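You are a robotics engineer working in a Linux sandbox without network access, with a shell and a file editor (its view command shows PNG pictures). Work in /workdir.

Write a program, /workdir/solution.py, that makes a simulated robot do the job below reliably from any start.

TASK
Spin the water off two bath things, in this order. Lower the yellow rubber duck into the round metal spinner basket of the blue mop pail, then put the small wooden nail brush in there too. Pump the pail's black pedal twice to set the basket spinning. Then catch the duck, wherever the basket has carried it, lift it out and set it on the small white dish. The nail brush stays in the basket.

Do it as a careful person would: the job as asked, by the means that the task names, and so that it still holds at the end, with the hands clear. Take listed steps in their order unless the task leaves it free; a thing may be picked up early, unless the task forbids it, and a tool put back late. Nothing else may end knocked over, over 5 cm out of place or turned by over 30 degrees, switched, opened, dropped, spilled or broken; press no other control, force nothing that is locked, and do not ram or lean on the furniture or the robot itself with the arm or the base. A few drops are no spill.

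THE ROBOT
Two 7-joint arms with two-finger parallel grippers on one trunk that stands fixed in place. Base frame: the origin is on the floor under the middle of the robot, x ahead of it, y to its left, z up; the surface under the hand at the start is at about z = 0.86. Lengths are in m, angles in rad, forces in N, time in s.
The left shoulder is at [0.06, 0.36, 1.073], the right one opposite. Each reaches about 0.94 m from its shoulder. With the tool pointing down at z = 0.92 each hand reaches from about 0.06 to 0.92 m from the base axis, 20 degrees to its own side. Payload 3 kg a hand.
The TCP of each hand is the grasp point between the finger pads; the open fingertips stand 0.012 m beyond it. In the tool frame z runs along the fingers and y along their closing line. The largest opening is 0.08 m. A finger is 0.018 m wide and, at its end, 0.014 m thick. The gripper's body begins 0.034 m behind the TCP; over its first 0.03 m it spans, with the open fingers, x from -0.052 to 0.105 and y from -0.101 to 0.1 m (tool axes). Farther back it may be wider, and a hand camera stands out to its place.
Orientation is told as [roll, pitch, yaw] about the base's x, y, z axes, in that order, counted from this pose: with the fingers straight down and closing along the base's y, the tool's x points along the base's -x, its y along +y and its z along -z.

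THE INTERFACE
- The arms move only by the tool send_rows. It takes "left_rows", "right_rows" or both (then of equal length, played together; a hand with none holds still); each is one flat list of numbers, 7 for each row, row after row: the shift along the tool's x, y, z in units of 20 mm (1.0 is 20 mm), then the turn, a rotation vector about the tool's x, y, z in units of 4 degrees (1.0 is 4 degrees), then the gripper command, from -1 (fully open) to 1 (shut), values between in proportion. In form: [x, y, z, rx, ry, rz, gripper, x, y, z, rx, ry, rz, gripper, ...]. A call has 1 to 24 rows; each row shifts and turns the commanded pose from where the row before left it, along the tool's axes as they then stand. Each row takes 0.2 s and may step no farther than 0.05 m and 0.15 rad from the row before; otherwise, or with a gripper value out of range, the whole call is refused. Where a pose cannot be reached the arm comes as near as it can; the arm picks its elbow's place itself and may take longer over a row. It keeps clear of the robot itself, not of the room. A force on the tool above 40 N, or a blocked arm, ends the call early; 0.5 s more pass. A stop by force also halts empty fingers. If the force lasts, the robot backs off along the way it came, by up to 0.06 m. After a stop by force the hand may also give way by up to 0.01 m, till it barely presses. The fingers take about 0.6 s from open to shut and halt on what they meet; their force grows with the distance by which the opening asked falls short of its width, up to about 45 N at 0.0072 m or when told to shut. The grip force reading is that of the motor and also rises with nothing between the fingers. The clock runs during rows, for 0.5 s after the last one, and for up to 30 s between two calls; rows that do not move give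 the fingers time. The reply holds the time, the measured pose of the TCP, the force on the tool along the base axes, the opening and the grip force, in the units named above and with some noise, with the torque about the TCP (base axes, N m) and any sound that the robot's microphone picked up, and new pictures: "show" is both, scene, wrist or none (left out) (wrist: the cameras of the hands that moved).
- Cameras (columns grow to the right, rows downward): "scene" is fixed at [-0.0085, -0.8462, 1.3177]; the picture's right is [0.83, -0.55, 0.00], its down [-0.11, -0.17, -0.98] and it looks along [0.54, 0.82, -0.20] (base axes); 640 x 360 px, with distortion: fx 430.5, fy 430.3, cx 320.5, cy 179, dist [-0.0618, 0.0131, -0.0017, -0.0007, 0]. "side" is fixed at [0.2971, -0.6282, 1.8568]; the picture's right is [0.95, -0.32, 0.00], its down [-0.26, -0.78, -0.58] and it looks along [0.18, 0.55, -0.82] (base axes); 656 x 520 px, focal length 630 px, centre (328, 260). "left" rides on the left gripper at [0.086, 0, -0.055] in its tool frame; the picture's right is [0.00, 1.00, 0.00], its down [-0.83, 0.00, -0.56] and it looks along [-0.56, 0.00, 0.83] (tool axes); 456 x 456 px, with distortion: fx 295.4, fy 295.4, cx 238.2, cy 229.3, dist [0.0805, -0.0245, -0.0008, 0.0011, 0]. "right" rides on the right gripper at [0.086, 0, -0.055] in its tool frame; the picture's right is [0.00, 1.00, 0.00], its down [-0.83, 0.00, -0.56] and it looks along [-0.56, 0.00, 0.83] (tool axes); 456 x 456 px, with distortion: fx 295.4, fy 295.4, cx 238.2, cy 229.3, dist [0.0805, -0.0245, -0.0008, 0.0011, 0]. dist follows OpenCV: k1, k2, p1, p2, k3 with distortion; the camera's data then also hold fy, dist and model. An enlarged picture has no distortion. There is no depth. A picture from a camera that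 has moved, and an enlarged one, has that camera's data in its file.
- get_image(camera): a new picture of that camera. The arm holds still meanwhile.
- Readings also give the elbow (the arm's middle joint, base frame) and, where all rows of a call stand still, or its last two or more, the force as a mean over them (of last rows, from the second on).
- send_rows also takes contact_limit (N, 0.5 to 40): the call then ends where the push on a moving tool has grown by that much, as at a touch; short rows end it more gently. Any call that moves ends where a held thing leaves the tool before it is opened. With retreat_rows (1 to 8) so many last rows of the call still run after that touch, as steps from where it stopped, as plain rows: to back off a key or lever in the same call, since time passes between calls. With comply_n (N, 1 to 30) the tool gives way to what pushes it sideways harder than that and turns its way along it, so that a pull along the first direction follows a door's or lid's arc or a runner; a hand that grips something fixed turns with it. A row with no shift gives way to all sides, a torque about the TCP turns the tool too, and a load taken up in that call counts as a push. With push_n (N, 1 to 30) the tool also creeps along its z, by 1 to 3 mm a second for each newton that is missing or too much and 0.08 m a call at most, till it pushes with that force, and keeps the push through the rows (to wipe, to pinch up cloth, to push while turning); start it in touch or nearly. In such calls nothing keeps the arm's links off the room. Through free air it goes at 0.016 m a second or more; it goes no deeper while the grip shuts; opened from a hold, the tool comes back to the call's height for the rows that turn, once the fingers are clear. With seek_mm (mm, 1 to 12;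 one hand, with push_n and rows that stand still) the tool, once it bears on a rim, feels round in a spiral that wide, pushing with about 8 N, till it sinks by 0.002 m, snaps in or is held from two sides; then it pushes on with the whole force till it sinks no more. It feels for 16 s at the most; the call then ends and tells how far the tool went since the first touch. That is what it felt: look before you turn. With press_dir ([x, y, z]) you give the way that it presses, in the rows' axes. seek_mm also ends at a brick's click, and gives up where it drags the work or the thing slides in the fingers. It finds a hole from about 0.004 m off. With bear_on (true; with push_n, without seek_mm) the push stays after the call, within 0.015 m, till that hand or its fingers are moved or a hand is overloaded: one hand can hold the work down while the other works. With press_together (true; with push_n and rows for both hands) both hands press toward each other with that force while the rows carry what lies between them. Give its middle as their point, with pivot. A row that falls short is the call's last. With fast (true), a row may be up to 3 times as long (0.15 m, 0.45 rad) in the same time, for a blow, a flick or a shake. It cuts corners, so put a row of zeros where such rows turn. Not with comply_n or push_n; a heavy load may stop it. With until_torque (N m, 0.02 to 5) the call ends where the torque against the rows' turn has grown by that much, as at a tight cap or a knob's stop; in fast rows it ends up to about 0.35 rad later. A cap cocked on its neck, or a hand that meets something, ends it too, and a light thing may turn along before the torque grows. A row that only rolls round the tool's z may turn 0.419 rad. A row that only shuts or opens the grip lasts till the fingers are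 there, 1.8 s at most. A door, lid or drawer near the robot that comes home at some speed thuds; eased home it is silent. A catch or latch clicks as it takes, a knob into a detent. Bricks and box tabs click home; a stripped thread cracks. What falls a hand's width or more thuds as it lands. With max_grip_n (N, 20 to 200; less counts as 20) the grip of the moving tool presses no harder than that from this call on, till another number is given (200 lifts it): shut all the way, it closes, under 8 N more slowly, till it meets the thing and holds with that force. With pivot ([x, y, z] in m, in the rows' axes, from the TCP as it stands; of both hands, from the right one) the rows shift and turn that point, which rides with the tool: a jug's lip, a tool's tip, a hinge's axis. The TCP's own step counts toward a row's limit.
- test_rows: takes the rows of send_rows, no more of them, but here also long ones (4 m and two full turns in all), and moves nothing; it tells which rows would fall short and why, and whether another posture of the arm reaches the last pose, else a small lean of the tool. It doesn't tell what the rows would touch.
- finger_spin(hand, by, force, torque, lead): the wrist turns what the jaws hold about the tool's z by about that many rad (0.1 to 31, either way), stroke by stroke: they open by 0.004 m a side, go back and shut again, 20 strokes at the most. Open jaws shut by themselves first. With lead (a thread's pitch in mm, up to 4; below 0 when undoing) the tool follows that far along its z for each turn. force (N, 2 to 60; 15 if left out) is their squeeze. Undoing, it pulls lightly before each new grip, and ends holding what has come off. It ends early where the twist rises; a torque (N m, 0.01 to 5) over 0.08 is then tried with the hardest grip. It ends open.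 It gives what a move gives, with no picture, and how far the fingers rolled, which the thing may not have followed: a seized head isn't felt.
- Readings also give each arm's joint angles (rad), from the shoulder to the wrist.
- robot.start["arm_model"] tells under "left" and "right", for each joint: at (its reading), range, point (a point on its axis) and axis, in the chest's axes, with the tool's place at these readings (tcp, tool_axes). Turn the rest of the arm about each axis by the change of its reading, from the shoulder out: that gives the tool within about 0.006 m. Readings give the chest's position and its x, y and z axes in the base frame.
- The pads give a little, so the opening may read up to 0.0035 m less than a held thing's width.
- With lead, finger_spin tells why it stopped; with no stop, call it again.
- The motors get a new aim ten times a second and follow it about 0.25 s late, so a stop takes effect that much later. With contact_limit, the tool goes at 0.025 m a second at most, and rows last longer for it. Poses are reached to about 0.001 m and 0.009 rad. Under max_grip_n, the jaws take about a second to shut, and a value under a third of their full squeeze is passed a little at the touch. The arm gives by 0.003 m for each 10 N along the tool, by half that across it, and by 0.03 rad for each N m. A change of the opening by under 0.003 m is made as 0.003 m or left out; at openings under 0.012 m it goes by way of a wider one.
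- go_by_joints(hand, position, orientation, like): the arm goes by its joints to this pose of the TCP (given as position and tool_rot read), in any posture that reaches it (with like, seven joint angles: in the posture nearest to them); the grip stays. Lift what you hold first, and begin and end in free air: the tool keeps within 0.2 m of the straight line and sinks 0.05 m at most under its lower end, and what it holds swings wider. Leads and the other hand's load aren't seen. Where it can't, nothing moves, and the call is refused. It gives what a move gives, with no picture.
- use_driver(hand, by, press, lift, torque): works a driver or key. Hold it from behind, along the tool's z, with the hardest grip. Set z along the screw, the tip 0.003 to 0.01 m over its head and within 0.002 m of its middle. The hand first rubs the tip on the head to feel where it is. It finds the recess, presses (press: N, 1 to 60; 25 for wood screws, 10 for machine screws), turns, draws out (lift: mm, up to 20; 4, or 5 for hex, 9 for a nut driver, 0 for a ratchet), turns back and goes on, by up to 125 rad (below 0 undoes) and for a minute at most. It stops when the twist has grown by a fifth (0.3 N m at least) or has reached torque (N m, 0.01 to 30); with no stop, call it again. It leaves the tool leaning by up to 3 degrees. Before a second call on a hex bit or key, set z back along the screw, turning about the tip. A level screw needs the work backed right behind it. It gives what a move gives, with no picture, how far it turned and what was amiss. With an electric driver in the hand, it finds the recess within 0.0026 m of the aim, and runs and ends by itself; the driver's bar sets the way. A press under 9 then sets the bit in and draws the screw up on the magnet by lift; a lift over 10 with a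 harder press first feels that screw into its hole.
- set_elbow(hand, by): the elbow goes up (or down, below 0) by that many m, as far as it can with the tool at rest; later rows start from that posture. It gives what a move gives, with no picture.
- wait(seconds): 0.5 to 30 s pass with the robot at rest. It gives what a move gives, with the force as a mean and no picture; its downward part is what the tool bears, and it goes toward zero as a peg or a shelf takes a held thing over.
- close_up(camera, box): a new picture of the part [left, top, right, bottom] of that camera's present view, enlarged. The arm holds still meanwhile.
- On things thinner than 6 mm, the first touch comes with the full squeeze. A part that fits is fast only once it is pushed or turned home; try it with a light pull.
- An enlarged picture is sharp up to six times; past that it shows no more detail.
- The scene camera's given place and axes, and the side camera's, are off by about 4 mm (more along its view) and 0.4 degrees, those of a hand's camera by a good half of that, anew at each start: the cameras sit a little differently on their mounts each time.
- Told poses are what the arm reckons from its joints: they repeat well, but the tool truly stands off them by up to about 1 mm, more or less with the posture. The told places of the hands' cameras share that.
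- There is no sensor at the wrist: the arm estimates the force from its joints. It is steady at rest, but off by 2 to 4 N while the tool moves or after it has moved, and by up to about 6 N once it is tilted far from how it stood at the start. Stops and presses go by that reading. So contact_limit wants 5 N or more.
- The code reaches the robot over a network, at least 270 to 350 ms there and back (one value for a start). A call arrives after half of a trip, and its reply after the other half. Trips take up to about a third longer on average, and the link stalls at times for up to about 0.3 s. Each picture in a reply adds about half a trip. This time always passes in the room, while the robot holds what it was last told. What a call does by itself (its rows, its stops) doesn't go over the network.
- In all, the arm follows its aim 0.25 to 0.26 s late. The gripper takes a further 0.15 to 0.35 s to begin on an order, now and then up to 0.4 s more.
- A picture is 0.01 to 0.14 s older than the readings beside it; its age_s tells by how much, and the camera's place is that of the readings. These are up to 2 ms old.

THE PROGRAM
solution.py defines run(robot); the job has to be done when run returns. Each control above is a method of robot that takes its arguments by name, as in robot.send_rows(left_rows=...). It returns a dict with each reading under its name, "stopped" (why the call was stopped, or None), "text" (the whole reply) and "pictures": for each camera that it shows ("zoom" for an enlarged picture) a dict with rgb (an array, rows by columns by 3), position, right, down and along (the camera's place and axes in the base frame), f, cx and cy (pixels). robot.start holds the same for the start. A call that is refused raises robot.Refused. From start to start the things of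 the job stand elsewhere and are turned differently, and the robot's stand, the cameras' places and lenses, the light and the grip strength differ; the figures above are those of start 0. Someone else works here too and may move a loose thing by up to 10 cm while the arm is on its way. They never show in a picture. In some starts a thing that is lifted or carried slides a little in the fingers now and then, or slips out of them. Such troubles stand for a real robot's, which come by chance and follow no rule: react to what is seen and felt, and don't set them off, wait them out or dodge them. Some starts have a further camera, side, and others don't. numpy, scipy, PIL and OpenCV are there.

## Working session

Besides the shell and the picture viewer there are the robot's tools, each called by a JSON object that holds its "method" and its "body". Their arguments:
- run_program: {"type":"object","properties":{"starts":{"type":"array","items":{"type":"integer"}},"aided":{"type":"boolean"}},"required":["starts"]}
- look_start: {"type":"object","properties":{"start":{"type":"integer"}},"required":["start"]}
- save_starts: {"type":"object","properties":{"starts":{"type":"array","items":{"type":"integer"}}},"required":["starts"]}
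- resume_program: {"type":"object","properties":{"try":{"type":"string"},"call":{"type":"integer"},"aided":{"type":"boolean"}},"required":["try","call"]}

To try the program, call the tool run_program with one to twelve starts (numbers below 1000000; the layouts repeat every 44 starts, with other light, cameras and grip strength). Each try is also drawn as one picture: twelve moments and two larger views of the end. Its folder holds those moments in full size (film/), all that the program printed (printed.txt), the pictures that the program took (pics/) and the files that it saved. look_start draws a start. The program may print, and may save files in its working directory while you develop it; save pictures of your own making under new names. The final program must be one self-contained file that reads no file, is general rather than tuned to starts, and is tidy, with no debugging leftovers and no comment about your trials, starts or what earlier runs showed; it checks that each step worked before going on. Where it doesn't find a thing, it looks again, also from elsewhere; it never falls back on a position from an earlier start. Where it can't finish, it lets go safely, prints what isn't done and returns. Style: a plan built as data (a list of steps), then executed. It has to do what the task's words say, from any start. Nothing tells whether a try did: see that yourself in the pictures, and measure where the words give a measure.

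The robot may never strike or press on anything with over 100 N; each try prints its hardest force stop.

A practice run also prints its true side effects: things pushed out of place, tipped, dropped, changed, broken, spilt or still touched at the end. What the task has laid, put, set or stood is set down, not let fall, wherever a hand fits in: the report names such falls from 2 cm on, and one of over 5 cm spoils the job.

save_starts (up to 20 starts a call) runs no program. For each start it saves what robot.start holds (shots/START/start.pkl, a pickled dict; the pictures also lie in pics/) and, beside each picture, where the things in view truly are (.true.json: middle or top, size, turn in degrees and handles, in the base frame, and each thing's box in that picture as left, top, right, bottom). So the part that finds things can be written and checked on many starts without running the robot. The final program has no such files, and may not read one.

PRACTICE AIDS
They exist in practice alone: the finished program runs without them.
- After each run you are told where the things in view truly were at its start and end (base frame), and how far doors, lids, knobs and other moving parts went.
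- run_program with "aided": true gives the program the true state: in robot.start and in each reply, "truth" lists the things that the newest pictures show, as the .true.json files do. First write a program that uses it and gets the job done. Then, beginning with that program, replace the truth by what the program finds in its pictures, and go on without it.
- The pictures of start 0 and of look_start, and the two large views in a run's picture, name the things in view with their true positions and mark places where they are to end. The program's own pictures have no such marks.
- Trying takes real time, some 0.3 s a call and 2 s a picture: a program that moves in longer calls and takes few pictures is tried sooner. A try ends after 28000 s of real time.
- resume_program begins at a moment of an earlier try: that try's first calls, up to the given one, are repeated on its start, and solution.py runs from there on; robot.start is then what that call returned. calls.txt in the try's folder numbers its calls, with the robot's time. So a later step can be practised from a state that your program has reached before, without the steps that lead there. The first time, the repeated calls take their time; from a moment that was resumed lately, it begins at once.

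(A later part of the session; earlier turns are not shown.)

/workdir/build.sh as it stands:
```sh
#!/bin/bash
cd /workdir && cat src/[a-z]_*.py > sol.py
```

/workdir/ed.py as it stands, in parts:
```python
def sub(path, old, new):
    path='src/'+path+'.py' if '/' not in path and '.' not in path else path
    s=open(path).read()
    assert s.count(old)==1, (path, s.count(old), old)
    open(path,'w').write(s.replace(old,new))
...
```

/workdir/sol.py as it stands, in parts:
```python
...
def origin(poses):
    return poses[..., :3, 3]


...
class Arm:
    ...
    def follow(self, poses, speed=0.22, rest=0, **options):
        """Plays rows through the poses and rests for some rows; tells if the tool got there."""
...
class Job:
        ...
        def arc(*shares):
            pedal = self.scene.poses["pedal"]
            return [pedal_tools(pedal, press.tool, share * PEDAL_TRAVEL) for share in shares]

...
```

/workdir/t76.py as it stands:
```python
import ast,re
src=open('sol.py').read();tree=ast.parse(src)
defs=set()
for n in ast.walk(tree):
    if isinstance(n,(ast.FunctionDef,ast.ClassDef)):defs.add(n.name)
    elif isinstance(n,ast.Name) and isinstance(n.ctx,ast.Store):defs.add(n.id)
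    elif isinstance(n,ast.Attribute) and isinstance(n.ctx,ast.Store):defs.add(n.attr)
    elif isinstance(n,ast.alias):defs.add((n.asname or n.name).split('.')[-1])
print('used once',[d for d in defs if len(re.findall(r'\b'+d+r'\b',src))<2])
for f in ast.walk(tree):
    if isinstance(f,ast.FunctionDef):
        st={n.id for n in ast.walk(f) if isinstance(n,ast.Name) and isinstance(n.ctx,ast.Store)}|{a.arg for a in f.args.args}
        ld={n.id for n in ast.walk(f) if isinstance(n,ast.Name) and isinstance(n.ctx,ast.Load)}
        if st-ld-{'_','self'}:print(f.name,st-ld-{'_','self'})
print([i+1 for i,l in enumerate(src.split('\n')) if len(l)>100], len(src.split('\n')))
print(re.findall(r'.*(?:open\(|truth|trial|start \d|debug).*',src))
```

```bash
cd /workdir && md5sum solution.py final_052.py && grep -n "def pump" -A 75 src/g_job.py
```

```text
ef5ca0de0cf625fa69464a436c7d5236  solution.py
ef5ca0de0cf625fa69464a436c7d5236  final_052.py
295:    def pump(self, count):
296-        if self.before_spin is None:
297-            self.before_spin = self.contents()
298-        self.find_pedal()
299-        press = self.planner.pedal_press()
300-        self.get_ready(press.arm)
301-        self.arm.opening = 0.0
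302-        self.approach("pedal", press.tool, [self.HOVER])
303-        self.lower(press.tool, 0.01)
304-
305-        def arc(*shares):
306-            pedal = self.scene.poses["pedal"]
307-            return [pedal_tools(pedal, press.tool, share * PEDAL_TRAVEL) for share in shares]
308-
309-        while self.strokes < count:
310-            self.arm.follow(arc(0.0, 0.3, 0.6, 0.9, 1.1), speed=0.2)
311-            if origin(self.arm.pose)[2] > origin(arc(0.9)[0])[2] and not self.arm.reply["stopped"]:
312-                self.arm.follow(arc(1.0), contact_limit=8)
313-            pressed = origin(self.arm.pose)[2] < origin(arc(0.8)[0])[2]
314-            self.strokes += pressed
315-            self.arm.move(arc(0.6, 0.3, 0.0, -0.35), speed=0.2)
316-            if not pressed:
317-                raise Setback("the pedal didn't go all the way down")
318-        self.rise()
319-
320-    def await_rest(self):
321-        """Watches until two pictures in a row show the duck in one place; tells if it moved."""
322-        self.look(self.aim("pail", self.scene.spot("pail")))
323-        before = 0
324-        for count in range(30):
325-            self.arm.move([], rest=5, show="wrist")
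326-            now = cv2.blur(np.nan_to_num(self.arm.view().maps["yellow"]), (7, 7))
327-            if abs(now - before).sum() < 0.12 * now.sum():
328-                self.fresh = []
329-                return count > 1
330-            before = now
331-        raise Failure("the basket didn't come to rest")
332-
333-    def spun(self, count):
334-        """Whether all strokes are made and the basket has carried its load round and stopped."""
335-        if self.strokes < count:
336-            return False
337-        seen_turning = self.await_rest()
338-        if apart(self.contents(), self.before_spin).max() > 0.004 or seen_turning:
339-            return True
340-        self.strokes = 0
341-        raise Setback("the strokes didn't turn the basket")
342-
343-    # Beginning and end.
344-
345-    def known(self, *names):
346-        return all(name in self.scene.poses for name in names)
347-
348-    def survey(self, *names):
349-        self.find_pedal()
350-        for name in names:
351-            if not self.known(name):
352-                self.find(name)
353-
354-    def hands_clear(self):
355-        return self.arm is None
356-
357-    def withdraw(self):
358-        self.use(None)
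359-
360-    def give_up(self):
361-        """Sets down what is held, on the counter if it can, and takes the hands away."""
362-        self.recover()
363-        if self.load:
364-            self.onward = self.arm
365-            self.set_down("pail")
366-        self.withdraw()
367-
368-
369-@dataclass
370-class Step:
```

```bash
cd /workdir && cat src/e_arm.py && sed -n 1,300p src/g_job.py
```

```text
# -------------------------------------------------------------------------------- arms

# Balls that cover a finger and the hand, in the tool's frame.
FINGER = np.vstack([
    [0, 0.007, 0.004, 0.009], [0, 0.009, -0.009, 0.011], [0, 0.013, -0.023, 0.013],
    *(balls([x, 0.019, -0.01], [x, 0.026, -0.029], 0.005, 3) for x in (-0.01, 0.01))])
PALM = np.vstack([balls([x, -0.093, -0.042], [x, 0.093, -0.042], 0.008, 11) for x in (-0.01, 0.01)])
HAND = np.vstack([
    PALM, *(balls([x, -0.088, -0.06], [x, 0.088, -0.06], 0.013, 7) for x in (-0.016, 0.016)),
    balls([0, -0.072, -0.09], [0, 0.072, -0.09], 0.028, 5),
    balls([0.05, 0, -0.075], [0.09, 0, -0.065], 0.022, 3),
    balls([-0.037, -0.012, -0.062], [-0.037, 0.012, -0.062], 0.018, 2),
    balls([0, 0, -0.135], [0, 0, -0.25], 0.05, 3)])
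# Balls along the forearm: distance back from the wrist, offset toward the other arm, radius.
FOREARM = np.array([[0, 0, 0.068], [0, 0.07, 0.078], [0.07, 0.085, 0.073], [0.14, 0.07, 0.08],
                    [0.2, 0.02, 0.095], [0.28, 0, 0.1], [0.36, 0, 0.105]])
FINGERS_DOWN = np.diag([-1, 1, -1])


class Arm:
    """One arm: what it can reach, the room it takes, and its moves."""

    UPPER, FORE, ELBOW_OFFSET = 0.3266, 0.3928, np.radians(12.1)
    MAX_SPAN, MIN_RADIUS, MAX_TWIST = 0.705, 0.26, 2.62
    SWAY = 0.3      # how far the elbow strays to either side of its highest place

    def __init__(self, robot, side):
        self.robot, self.side = robot, side
        self.sign = 1 if side == "left" else -1
        start = robot.start
        shoulder = start["arm_model"][side]["point"][1]
        self.shoulder = start["chest position"] + np.dot(shoulder, start["chest axes"])
        self.camera = Camera()
        self.read(start)
        self.opening = WIDE_OPEN

    def forearm(self, poses, sway=0.0):
        """Where the wrist is, the direction back along the forearm, and the wrist's hinge."""
        along = axis(poses, 2)
        hub = origin(poses) - 0.207 * along
        wrist = hub - 0.088 * unit((hub - self.shoulder) * FLAT)
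        for _ in range(2):
            span, chord = length(wrist - self.shoulder)[..., None], unit(wrist - self.shoulder)
            cosine = (span ** 2 + self.FORE ** 2 - self.UPPER ** 2) / (2 * span * self.FORE)
            slope = np.arccos(np.clip(cosine, -1, 1)) + self.ELBOW_OFFSET
            level = unit(np.cross(chord, UP))
            across = level * np.cos(sway) + np.cross(chord, level) * np.sin(sway)
            back = np.cross(across, chord) * np.sin(slope) - chord * np.cos(slope)
            hinge = unit(np.cross(back, along))
            hinge *= np.where(dot(hinge, across) < 0, -1, 1)[..., None]
            wrist = hub - 0.088 * np.cross(hinge, along)
        return wrist, back, hinge

    def span(self, poses):
        return length(self.forearm(poses)[0] - self.shoulder)

    def twist(self, poses):
        """How far the last joint stands from the middle of its range."""
        hinge = self.forearm(poses)[2]
        angle = np.arctan2(dot(hinge, axis(poses, 0)), -dot(hinge, axis(poses, 1)))
        return wrap(angle + self.sign * np.pi / 4)

    def strain(self, poses):
        """A cost for awkward poses; infinite for those out of reach."""
        span, twist = self.span(poses), abs(self.twist(poses))
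        outward = unit((origin(poses) - self.shoulder) * FLAT)
        lean = axis(poses, 2) * FLAT
        other_lean = lean - outward * np.maximum(dot(lean, outward), 0)[..., None]
        cost = 0.6 * ramp(span, 0.67, self.MAX_SPAN) + 2 * ramp(span, 0.36, 0.25) + 0.05 * twist
        cost += length(lean) + 2 * dot(other_lean, other_lean)
        # With the wrist straight, the forearm may roll any way.
        cost += 2 * ramp(length(np.cross(self.forearm(poses)[1], axis(poses, 2))), 0.35, 0.1)
        swing = self.sign * bearing(outward)
        cost += only((span > 0.25) & (span < self.MAX_SPAN) & (twist < self.MAX_TWIST))
        cost += only((length(lean) < 0.66) & (length(other_lean) < 0.6))
        cost += only((swing > -1.2) & (swing < 1.7))
        return cost + only(apart(origin(poses), self.shoulder) > self.MIN_RADIUS)

    def eased(self, poses):
        """The poses, with the fingers swung outward where the arm would else be too short."""
        hinge = np.cross(unit((origin(poses) - self.shoulder) * FLAT), UP)
        for _ in range(3):
            lean = np.clip((self.span(poses) - self.MAX_SPAN) / 0.2, 0, 0.4)
            poses = moved_to(turn(hinge, lean) @ poses, origin(poses))
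        return poses

    def bulk(self, poses, openings):
        """Centres and radii of balls that cover the fingers, the hand and the forearm."""
        parts = [(placed(poses, HAND[:, :3]), HAND)]
        for side in (-1, 1):
            jaws = shift(side * axis(poses, 1) * openings[..., None] / 2) @ poses
            parts.append((placed(jaws, FINGER[:, :3] * [1, side, 1]), FINGER))
        for sway in (-self.SWAY, 0.0, self.SWAY):
            wrist, back, hinge = (vector[..., None, :] for vector in self.forearm(poses, sway))
            centres = wrist + back * FOREARM[:, :1] + self.sign * hinge * FOREARM[:, 1:2]
            parts.append((centres, FOREARM))
        return (np.concatenate([centres for centres, _ in parts], axis=-2),
                np.concatenate([part[:, -1] for _, part in parts]))

    def read(self, reply):
        self.reply = reply
        self.pose = shift(np.array(reply[self.side + "_position"]))
        told = Rotation.from_euler("xyz", reply[self.side + "_tool_rot"])
        self.pose[:3, :3] = told.as_matrix() @ FINGERS_DOWN
        self.width = reply[self.side + "_grip_width"]

    @property
    def holding(self):
        force = self.reply[self.side + "_grip_force"]
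        return self.opening == 0 and self.width > 0.025 and force > 6

    def view(self, overview=False):
        """The hand camera's picture from the last reply."""
        picture = self.reply.get("pictures", {}).get(self.side)
        if picture is None:
            picture = self.robot.get_image(camera=self.side)["pictures"][self.side]
        return self.camera.view(picture, self.width, overview)

    def follow(self, poses, speed=0.22, rest=0, **options):
        """Plays rows through the poses and rests for some rows; tells if the tool got there."""
        grip, rows, waypoints = 1 - 2 * self.opening / WIDE_OPEN, [], []
        here = self.pose
        for there in poses:
            spin = Rotation.from_matrix(here[:3, :3].T @ there[:3, :3]).as_rotvec()
            step = origin(there) - origin(here)
            count = int(max(length(step) / (0.2 * speed), length(spin) / 0.14) + 0.999) or 1
            for _ in range(count):
                change = np.r_[step @ here[:3, :3] / 0.02, spin / np.radians(4)] / count
                rows.append([*change, grip])
                here = shift(step / count) @ here @ turn(spin / count)
                waypoints.append(here)
        rows += [[0] * 6 + [grip]] * rest
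        waypoints += [here] * rest
        for first in range(0, len(rows), 24):
            last = min(first + 24, len(rows))
            call = {**options, self.side + "_rows": np.ravel(rows[first:last]).tolist()}
            if last < len(rows):
                call.pop("show", None)
            self.read(self.robot.send_rows(**call))
            miss = np.linalg.inv(self.pose) @ waypoints[last - 1]
            askew = Rotation.from_matrix(miss[:3, :3]).magnitude()
            if self.reply["stopped"] or length(origin(miss)) > 0.025 or askew > 0.15:
                return False
        return True

    def move(self, poses, **options):
        if not self.follow(poses, **options):
            raise Setback(self.reply["stopped"] or f"the {self.side} arm fell short")

    def set_fingers(self, opening, **options):
        self.opening = opening
        self.move([], rest=7 if opening == 0 else 5, **options)

    def swung(self, pose, positions):
        """The pose taken to other positions, with the last joint left as it is."""
        angles = bearing(positions - self.shoulder) - bearing(origin(pose) - self.shoulder)
        return moved_to(turn(UP, angles) @ pose, positions)

    def route(self, start, goal):
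        """Poses from the start to the goal that keep the last joint within its range."""
        def split(pose):
            hinge = np.cross(axis(pose, 2), UP)
            lean = unit(hinge) * np.arccos(np.clip(-pose[2, 2], -1, 1))
            heading = bearing(-axis(turn(-lean) @ pose, 0))
            twist = wrap(heading - bearing(origin(pose) - self.shoulder) + self.sign * np.pi / 4)
            return np.r_[origin(pose), lean, twist - self.sign * np.pi / 4]

        first, last = split(start), split(self.eased(goal))
        count = int(max(length((last - first)[:3]) / 0.04, length((last - first)[3:]) / 0.12)) + 1
        mix = np.linspace(first, last, count + 1)[1:]
        spokes = (mix[:, :3] - self.shoulder) * FLAT
        detour = unit(spokes) * np.maximum(self.MIN_RADIUS - length(spokes), 0)[:, None]
        tools = turn(mix[:, 3:6]) @ tool_pose(bearing(spokes) + mix[:, 6])
        return self.eased(shift(mix[:, :3] + detour) @ tools)

    def travel(self, goal):
        self.move(self.route(self.pose, goal), rest=2)

    def raise_elbow(self):
        """Gives the arm the posture that its room is reckoned for."""
        self.read(self.robot.set_elbow(hand=self.side, by=0.3))

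    @property
    def berth(self):
        """Where the hand waits while the other one works."""
        outward = self.sign * np.pi / 4
        spot = at_height(self.shoulder + 0.36 * axis(turn(UP, outward), 0), TRAVEL_HEIGHT + 0.06)
        return moved_to(tool_pose(outward), spot)

    def park(self):
        if length(origin(self.berth) - origin(self.pose)) > 0.01:
            self.travel(self.berth)
            self.untangle()
            self.raise_elbow()

    def untangle(self):
        """Rows can't bring back a shoulder or wrist that has flipped; a move by joints can."""
        swing, _, swivel, _, roll, bend, _ = self.reply[self.side + "_joint angles"]
        if abs(swing) > 2.6 or max(abs(swivel), abs(roll)) > 2 or bend < 0.1:
            angles = Rotation.from_matrix(self.berth[:3, :3] @ FINGERS_DOWN).as_euler("xyz")
            self.read(self.robot.go_by_joints(
                hand=self.side, position=origin(self.berth).tolist(), orientation=angles.tolist(),
                like=list(self.robot.start[self.side + "_joint angles"])))


# --------------------------------------------------------------------------------- job

class Job:
    """The robot at work: its checks and actions."""

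    GRIP_FORCE = {"duck": 20, "brush": 25}
    HOVER = 0.07

    def __init__(self, robot):
        self.arms = [Arm(robot, side) for side in ("left", "right")]
        self.scene = Scene()
        self.planner = Planner(self.scene, self.arms)
        self.arm = None             # the arm at work; the other one is parked
        self.load = None            # the name of what it holds
        self.held = None            # the pose of that in the tool's frame
        self.onward = None          # the arm for which that is set aside on the counter, if any
        self.strokes = 0
        self.before_spin = None     # where the things lay in the pail
        self.outlooks = []          # target and tool pose of each look
        self.fresh = []             # target and view of each look since things last changed
        self.start_views = [arm.view(overview=True) for arm in self.arms]
        for view in self.start_views:
            self.scene.counter.carve(view)
        for name, picture in robot.start["pictures"].items():
            if name in ("scene", "side"):
                self.start_views.append(Camera().view(picture, overview=True))

    # Moving.

    def use(self, arm):
        for other in self.arms:
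            if other is not arm:
                other.park()
        self.arm = arm

    def follow_load(self):
        """Keeps the scene up to date with what the hand holds, and notices when that is lost."""
        if self.load:
            self.scene.poses[self.load] = self.arm.pose @ self.held
            if not self.arm.holding:
                raise Setback(f"the {self.load} slipped out of the fingers")

    def lower(self, pose, height, force=8, slack=0.006, **options):
        """Feels its way down to a height above the pose; a touch well before that is a setback."""
        self.fresh = []
        start = origin(self.arm.pose)[2] - origin(pose)[2]
        way = self.planner.column(self.arm, pose, max(start, height), height)
        self.arm.follow(way, rest=1, contact_limit=force, **options)
        self.follow_load()
        if origin(self.arm.pose)[2] - origin(pose)[2] > height + slack:
            self.planner.mishaps.append(pose)
            raise Setback("the hand met something on its way down")

    def rise(self):
        if origin(self.arm.pose)[2] < TRAVEL_HEIGHT - 0.015:
            self.arm.follow(self.planner.ascent(self.arm, self.arm.pose))
            self.follow_load()
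        if origin(self.arm.pose)[2] < TRAVEL_HEIGHT - 0.04:
            raise Setback(f"the {self.arm.side} arm was held up on its way up")
        self.arm.untangle()
        self.follow_load()

    def recover(self):
        """After a setback: lets go unless a thing is safely held, and takes the hand up."""
        self.fresh = []
        if self.arm is None:
            return
        if self.load and not self.arm.holding:
            self.scene.poses[self.load] = self.arm.pose @ self.held
            self.load = None
        if not self.load and 0.01 < self.arm.width and self.arm.opening == 0:
            self.arm.set_fingers(0.07)
        self.rise()

    # Looking.

    def look(self, target, arm=None):
        """Takes a view of the target from a new direction, if a hand gets near it."""
        arms = [arm] if arm else sorted(self.arms, key=lambda each: each is not self.arm)
        earlier = [pose for aim, pose in self.outlooks[-3:] if apart(aim, target) < 0.1]
        choice = self.planner.outlook(target, arms[:1] if self.load else arms, earlier)
        if choice.cost == np.inf:
            return
        self.use(choice.arm)
        self.outlooks.append((target, choice.tool))
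        self.arm.opening = 0.0 if self.load else WIDE_OPEN
        self.arm.follow(self.arm.route(self.arm.pose, choice.tool), rest=2, show="wrist")
        self.follow_load()
        view = self.arm.view(overview=target[2] < BASKET_FLOOR)
        if target[2] < BASKET_FLOOR:
            self.scene.counter.carve(view)
        self.fresh.append((target, view))

    def sights(self, target, count):
        """At least so many fresh views of the target, or none."""
        for _ in range(count + 1):
            views = [view for aim, view in self.fresh if length(aim - target) < 0.09][-3:]
            if len(views) >= count:
                return views
            self.look(target)
        return []

    def aim(self, name, point):
        """What to look at for a thing at the point: all of the basket, if it is in there."""
        if name in GRIPS and self.scene.in_pail(point):
            return at_height(self.scene.spot("pail"), BASKET_FLOOR)
        return at_height(point, BASKET_FLOOR if name == "pail" else COUNTER + 0.02)

    def places_for(self, name):
        """Where to look for a thing, the likeliest place first."""
        centre = self.scene.spot("pail") if self.known("pail") else 0.4 * AHEAD
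        if self.known(name):
            near = self.scene.spot(name)
        else:
            guess = self.scene.search(name, self.start_views, centre, 0.9)
            near = SHAPES[name].centre(guess.pose) if guess.likely else centre
        places = sorted(self.scene.counter.lookouts(centre), key=lambda place: apart(place, near))
        return [near, near] + ([centre] if name in GRIPS else []) + places

    def stays(self, name, views):
        """Whether the views show a thing where it was last seen."""
        fit = self.scene.track(name, views)
        return fit.likely and apart(origin(fit.pose), origin(self.scene.poses[name])) < 0.01

    def find(self, name):
        """Looks for a thing until views from two sides agree on it; gives those views."""
        # What wasn't seen before has to show clearly, unless it does so nowhere.
        bars = [Fit.SURE] if self.known(name) else [Fit.CLEAR, Fit.SURE]
        for bar, place in product(bars, self.places_for(name)):
            views = self.sights(self.aim(name, place), 1)
            if name in GRIPS and self.scene.in_pail(place):
                views = self.find("pail")
            guess = self.scene.search(name, views, place, 0.25) if views else Fit()
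            if guess.likely:
                spot = SHAPES[name].centre(guess.pose)
                views = self.sights(self.aim(name, spot), 2)
                fit = self.scene.examine(SHAPES[name], views, spot)
                # Reflections in the basket blur the outlines of what lies there.
                if fit.score > bar * (0.7 if name in GRIPS and self.scene.in_pail(spot) else 1):
                    self.scene.note(name, fit.pose)
                    return views
            self.fresh = []
        raise Failure(f"the {name} was not found")

    def get_ready(self, arm):
        """Takes an arm into use; its camera has to have compared a few views of the counter."""
        self.use(arm)
        places = self.scene.counter.lookouts(self.scene.spot("pail"))
        places = places[~self.scene.in_pail(places)]
        target = places[abs(apart(places, arm.shoulder) - 0.55).argmin()]
        for _ in range(3):
            if len(arm.camera.matches) < 3:
                self.look(target, arm)

    # Carrying things.

    def approach(self, name, pose, heights):
        """Goes down toward a pose; at each height a look has to show the thing in its place."""
        self.arm.travel(self.planner.overhead(pose))
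        self.arm.raise_elbow()
        for height in heights:
            self.lower(pose, height, show="wrist")
            if not self.stays(name, [self.arm.view()]):
                raise Setback(f"the {name} is no longer where it was")

    def see_load(self, view):
        fit = self.scene.track_in_hand(self.load, self.arm.pose, view)
        if fit.likely:
            self.held = np.linalg.inv(self.arm.pose) @ fit.pose
            self.follow_load()

    def pick(self, name, grip):
        self.get_ready(grip.arm)
        self.arm.opening = grip.opening
        if self.scene.in_pail(self.scene.spot(name)):
            # Down there the hand's own shadow leaves too little to see.
            self.approach(name, grip.tool, [self.HOVER])
            self.lower(grip.tool, 0.0)
        else:
            self.approach(name, grip.tool, [self.HOVER, 0.0])
        self.arm.set_fingers(0.0, max_grip_n=self.GRIP_FORCE[name])
        if not self.arm.holding or self.arm.width > 0.056:
            raise Setback(f"the fingers didn't close well on the {name}")
        self.load, self.held = name, np.linalg.inv(grip.tool) @ grip.thing
        self.arm.move([self.planner.above(grip.tool, 0.025)], speed=0.025, rest=1, show="wrist")
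        self.follow_load()
        self.see_load(self.arm.view())

    def choose_setting(self, place):
        opening = min(self.arm.width + 0.016, WIDE_OPEN)
        grip = Choice(0.0, self.arm, self.arm.pose, thing=self.arm.pose @ self.held)
        for onward in (self.onward, self.arm):
            setting = self.planner.setting(grip, self.load, opening, place, onward)
            if setting.arm:
                if onward and not self.onward:
                    self.planner.misfits.append(grip)
                self.onward = onward
                return setting
        raise Setback(f"no safe way to set the {self.load} down was found")

    def check_place(self, place, view):
        if not self.onward and not self.stays(place, [view]):
            self.recover()
            self.find(place)
            raise Setback(f"the {place} was not where it was expected")

    def haul(self, goal, show="none"):
        legs = self.planner.haul(self.arm, goal, self.load, self.held)
        for leg in legs:
            last = leg is legs[-1]
            arrived = self.arm.follow(leg, rest=int(last), show=show if last else "none")
            self.follow_load()
            if not arrived:
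                self.planner.mishaps += [goal, self.arm.pose]
                raise Setback(f"the arm was held up while it carried the {self.load}")

    def set_down(self, place):
        self.haul(self.choose_setting(place).tool, show="wrist")
        view = self.arm.view()
        self.see_load(view)
        self.check_place(place, view)
        setting = self.choose_setting(place)
        self.haul(setting.tool)
        self.arm.raise_elbow()
        self.lower(setting.tool, 0.02, show="wrist")
        if place == "dish":
            self.check_place(place, self.arm.view())
        self.lower(setting.tool, -0.001, force=5, slack=0.012)
        self.arm.set_fingers(setting.opening)
        if self.onward:
            self.planner.relays.append((self.load, place))
        self.load = None
        self.arm.move([self.planner.above(self.arm.pose, 0.04)], speed=0.05)
        self.rise()

    def nudge(self, name, arm, start, end):
        """Slides a thing away from a wall, to where it can be gripped."""
        self.get_ready(arm)
        self.arm.opening = 0.0
        self.approach(name, start, [self.HOVER])
        self.lower(start, 0.0, force=5, slack=0.016)
        if self.scene.in_pail(origin(start)):
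            self.arm.follow([end], contact_limit=8)
        else:
            self.arm.follow([self.arm.pose], rest=4, push_n=6)
            self.arm.follow([end], speed=0.04, push_n=6)
        self.rise()

    def carry(self, name, place):
        if not self.load:
            stroke = self.planner.nudge(name)
            if stroke:
                self.nudge(name, *stroke)
                return
            grip, self.onward = self.planner.next_move(name, place)
            self.pick(name, grip)
        self.set_down(place)

    def lies(self, name, place):
        """Whether the thing is seen to lie in the pail's basket, or to stand on the dish."""
        if self.load:
            return False
        views = self.find(name)
        if place == "pail":
            return self.scene.in_pail(self.scene.spot(name))
        # A dish that the thing hides is taken to be where it was seen just before.
        fit = self.scene.search(place, views, self.scene.spot(name), 0.13)
        if fit.sure:
            self.scene.note(place, fit.pose)
        upright = self.scene.poses[name][2, 2] > 0.7
        return upright and apart(self.scene.spot(name), self.scene.spot(place)) < 0.014

    # Pumping.

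    def find_pedal(self):
        """Looks for the pedal where it seems to be, then to either side of the pail."""
        guess = self.scene.search_pedal(self.find("pail") + self.start_views)
        pose = self.scene.poses.get("pedal", guess.pose)
        sides = np.cross(UP, self.scene.counter.inward) * [[-1], [1]]
        for place in [PEDAL.centre(pose), *(self.scene.spot("pail") + 0.22 * sides + 0.1 * UP)]:
            fit = self.scene.search_pedal(self.sights(place, 2))
            if fit.sure:
                self.find("pail")
                self.scene.note("pedal", fit.pose)
                return
        raise Setback("the pedal was not found")

    def contents(self):
        """Points of the duck and the brush, as they are now seen to lie in the pail."""
        for name in GRIPS:
            self.find(name)
        points = [placed(self.scene.poses["duck"], DUCK.body[:, :3]), self.scene.spot("brush")]
        return np.vstack(points) - self.scene.spot("pail")

    def pump(self, count):
        if self.before_spin is None:
            self.before_spin = self.contents()
        self.find_pedal()
        press = self.planner.pedal_press()
        self.get_ready(press.arm)
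```

```bash
cd /workdir && sed -n 368,460p src/g_job.py; grep -n "PEDAL" src/*.py; cat ed.py; ls
```

```text
@dataclass
class Step:
    """A part of the job: the action is repeated until the check holds."""
    what: str
    check: Callable
    action: Callable
    arguments: tuple = ()


PLAN = [
    Step("find the things", Job.known, Job.survey, ("pail", "pedal", "brush", "dish")),
    Step("lower the duck into the basket", Job.lies, Job.carry, ("duck", "pail")),
    Step("put the brush into the basket", Job.lies, Job.carry, ("brush", "pail")),
    Step("pump the pedal twice and let the basket spin", Job.spun, Job.pump, (2,)),
    Step("set the duck on the dish", Job.lies, Job.carry, ("duck", "dish")),
    Step("leave the brush in the basket", Job.lies, Job.carry, ("brush", "pail")),
    Step("take the hands away", Job.hands_clear, Job.withdraw),
]
ATTEMPTS = 16


def perform(job, step):
    troubled = False
    for _ in range(ATTEMPTS):
        try:
            if troubled:
                job.recover()
            troubled = False
            if step.check(job, *step.arguments):
                return
            step.action(job, *step.arguments)
        except Setback as setback:
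            print(f"{step.what}: {setback}; trying again")
            troubled = True
    raise Failure("too many attempts went wrong")


def run(robot):
    job = Job(robot)
    for index, step in enumerate(PLAN):
        try:
            perform(job, step)
            print(f"done: {step.what}")
        except (Failure, robot.Refused) as failure:
            print(f"stopped: {failure}")
            for left in PLAN[index:-1]:
                print(f"not done: {left.what}")
            try:
                job.give_up()
            except (Setback, Failure, robot.Refused) as trouble:
                print(f"not done: {PLAN[-1].what} ({trouble})")
            return
src/a_geometry.py:33:PEDAL_PIVOT, PEDAL_TREAD = np.array([0.163, 0.0, 0.085]), np.array([0.088, 0.0, 0.007])
src/a_geometry.py:34:PEDAL_SLOPE, PEDAL_TRAVEL = np.radians([12, 42])
src/b_shapes.py:110:PEDAL_PLATE = blob([0.055, 0, 0.002], 0.003, box=[0.052, 0.031, 0.002])
src/b_shapes.py:111:PEDAL = Shape(
src/b_shapes.py:112:    patches={"black": [placed(shift(PEDAL_PIVOT) @ turn(LEFT, -PEDAL_SLOPE), PEDAL_PLATE)]},
src/b_shapes.py:117:SHAPES = {"pail": PAIL, "duck": DUCK, "brush": BRUSH, "dish": DISH, "pedal": PEDAL}
src/d_scene.py:285:        rough = max(poses, key=lambda pose: self.contrast(PEDAL, pose, views, width=0.006)[0])
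src/d_scene.py:286:        return self.refine(PEDAL, rough, views)
src/f_planner.py:120:    tread = pedal @ shift(PEDAL_PIVOT) @ turn(LEFT, angle - PEDAL_SLOPE) @ shift(PEDAL_TREAD)
src/f_planner.py:468:        top, bottom = (pedal_tools(pedal, tools, angle) for angle in (0.0, PEDAL_TRAVEL))
src/g_job.py:280:        for place in [PEDAL.centre(pose), *(self.scene.spot("pail") + 0.22 * sides + 0.1 * UP)]:
src/g_job.py:307:            return [pedal_tools(pedal, press.tool, share * PEDAL_TRAVEL) for share in shares]
def sub(path, old, new):
    path='src/'+path+'.py' if '/' not in path and '.' not in path else path
    s=open(path).read()
    assert s.count(old)==1, (path, s.count(old), old)
    open(path,'w').write(s.replace(old,new))
def between(path, start, end, new):
    path='src/'+path+'.py'
    s=open(path).read()
    i=s.index(start);j=s.index(end,i+1) if end else len(s)
    open(path,'w').write(s[:i]+new+s[j:])
a.out
b.out
base.txt
bounce_tail.py
build.sh
cal1.npy
dbg.py
drop_tail.py
duckviews.pkl
e1.py
e2.py
e3.py
e4.py
e5.py
ed.py
exp_tail.py
false.pkl
final_052.py
grid.py
lg.sh
lib.py
lie_tail.py
maps
mk.sh
mont.py
o.txt
o1.txt
o2.txt
pics
pics.py
probe1.py
probe2.py
probe3.py
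proto13.py
runs
rv.py
share.pkl
shots
sol.py
sol_old.py
sol_pre.py
solution.py
src
src_033
src_041
src_043
src_044
src_049
src_051
start0
sum16.py
t1.py
t10.py
t11.py
t12.py
t13.py
t14.py
t15.py
t16.py
t17.py
t18.py
t19.py
t2.py
t20.out
t20.py
t21.py
t22.py
t23.py
t24.py
t25.py
t26.py
t27.py
t28.py
t29.py
t3.py
t30.py
t31.py
t32.py
t33.py
t34.py
t35.py
t36.py
t37.py
t38.py
t4.py
t40.py
t41.py
t42.py
t43.py
t44.py
t45.py
t46.py
t47.py
t48.py
t49.py
t5.py
t50.py
t51.py
t52.py
t53.py
t54.py
t55.py
t55_base.txt
t55_new.txt
t56.py
t6.py
t60.py
t61.py
t62.py
t63.py
t64.py
t65.py
t66.py
t67.py
t68.py
t69.py
t7.py
t70.py
t71.py
t72.py
t73.py
t74.py
t75.py
t76.py
t77.py
t8.py
t9.py
tab.py
view
```

```bash
cd /workdir && python3 - <<'E'
from ed import sub
sub('g_job','''            if origin(self.arm.pose)[2] > origin(arc(0.9)[0])[2] and not self.arm.reply["stopped"]:
                self.arm.follow(arc(1.0), contact_limit=8)
            pressed = origin(self.arm.pose)[2] < origin(arc(0.8)[0])[2]
''','''            lowest = origin(self.arm.pose)[2]
            if lowest > origin(arc(0.9)[0])[2] and not self.arm.reply["stopped"]:
                self.arm.follow(arc(1.0), contact_limit=8)
                # After a stop by force the hand gives way, and the pedal comes up with it.
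                lowest = min(lowest, origin(self.arm.pose)[2])
            pressed = lowest < origin(arc(0.75)[0])[2]
''')
E
./build.sh; cp sol.py solution.py; python3 t76.py; cp solution.py final_055.py; md5sum solution.py; diff final_052.py solution.py
```

```text
used once []
[] 1874
[]
5ae51323aed1249a5f3c4bc9726676d4  solution.py
1761c1761,1762
<             if origin(self.arm.pose)[2] > origin(arc(0.9)[0])[2] and not self.arm.reply["stopped"]:
---
>             lowest = origin(self.arm.pose)[2]
>             if lowest > origin(arc(0.9)[0])[2] and not self.arm.reply["stopped"]:
1763c1764,1766
<             pressed = origin(self.arm.pose)[2] < origin(arc(0.8)[0])[2]
---
>                 # After a stop by force the hand gives way, and the pedal comes up with it.
>                 lowest = min(lowest, origin(self.arm.pose)[2])
>             pressed = lowest < origin(arc(0.75)[0])[2]
```

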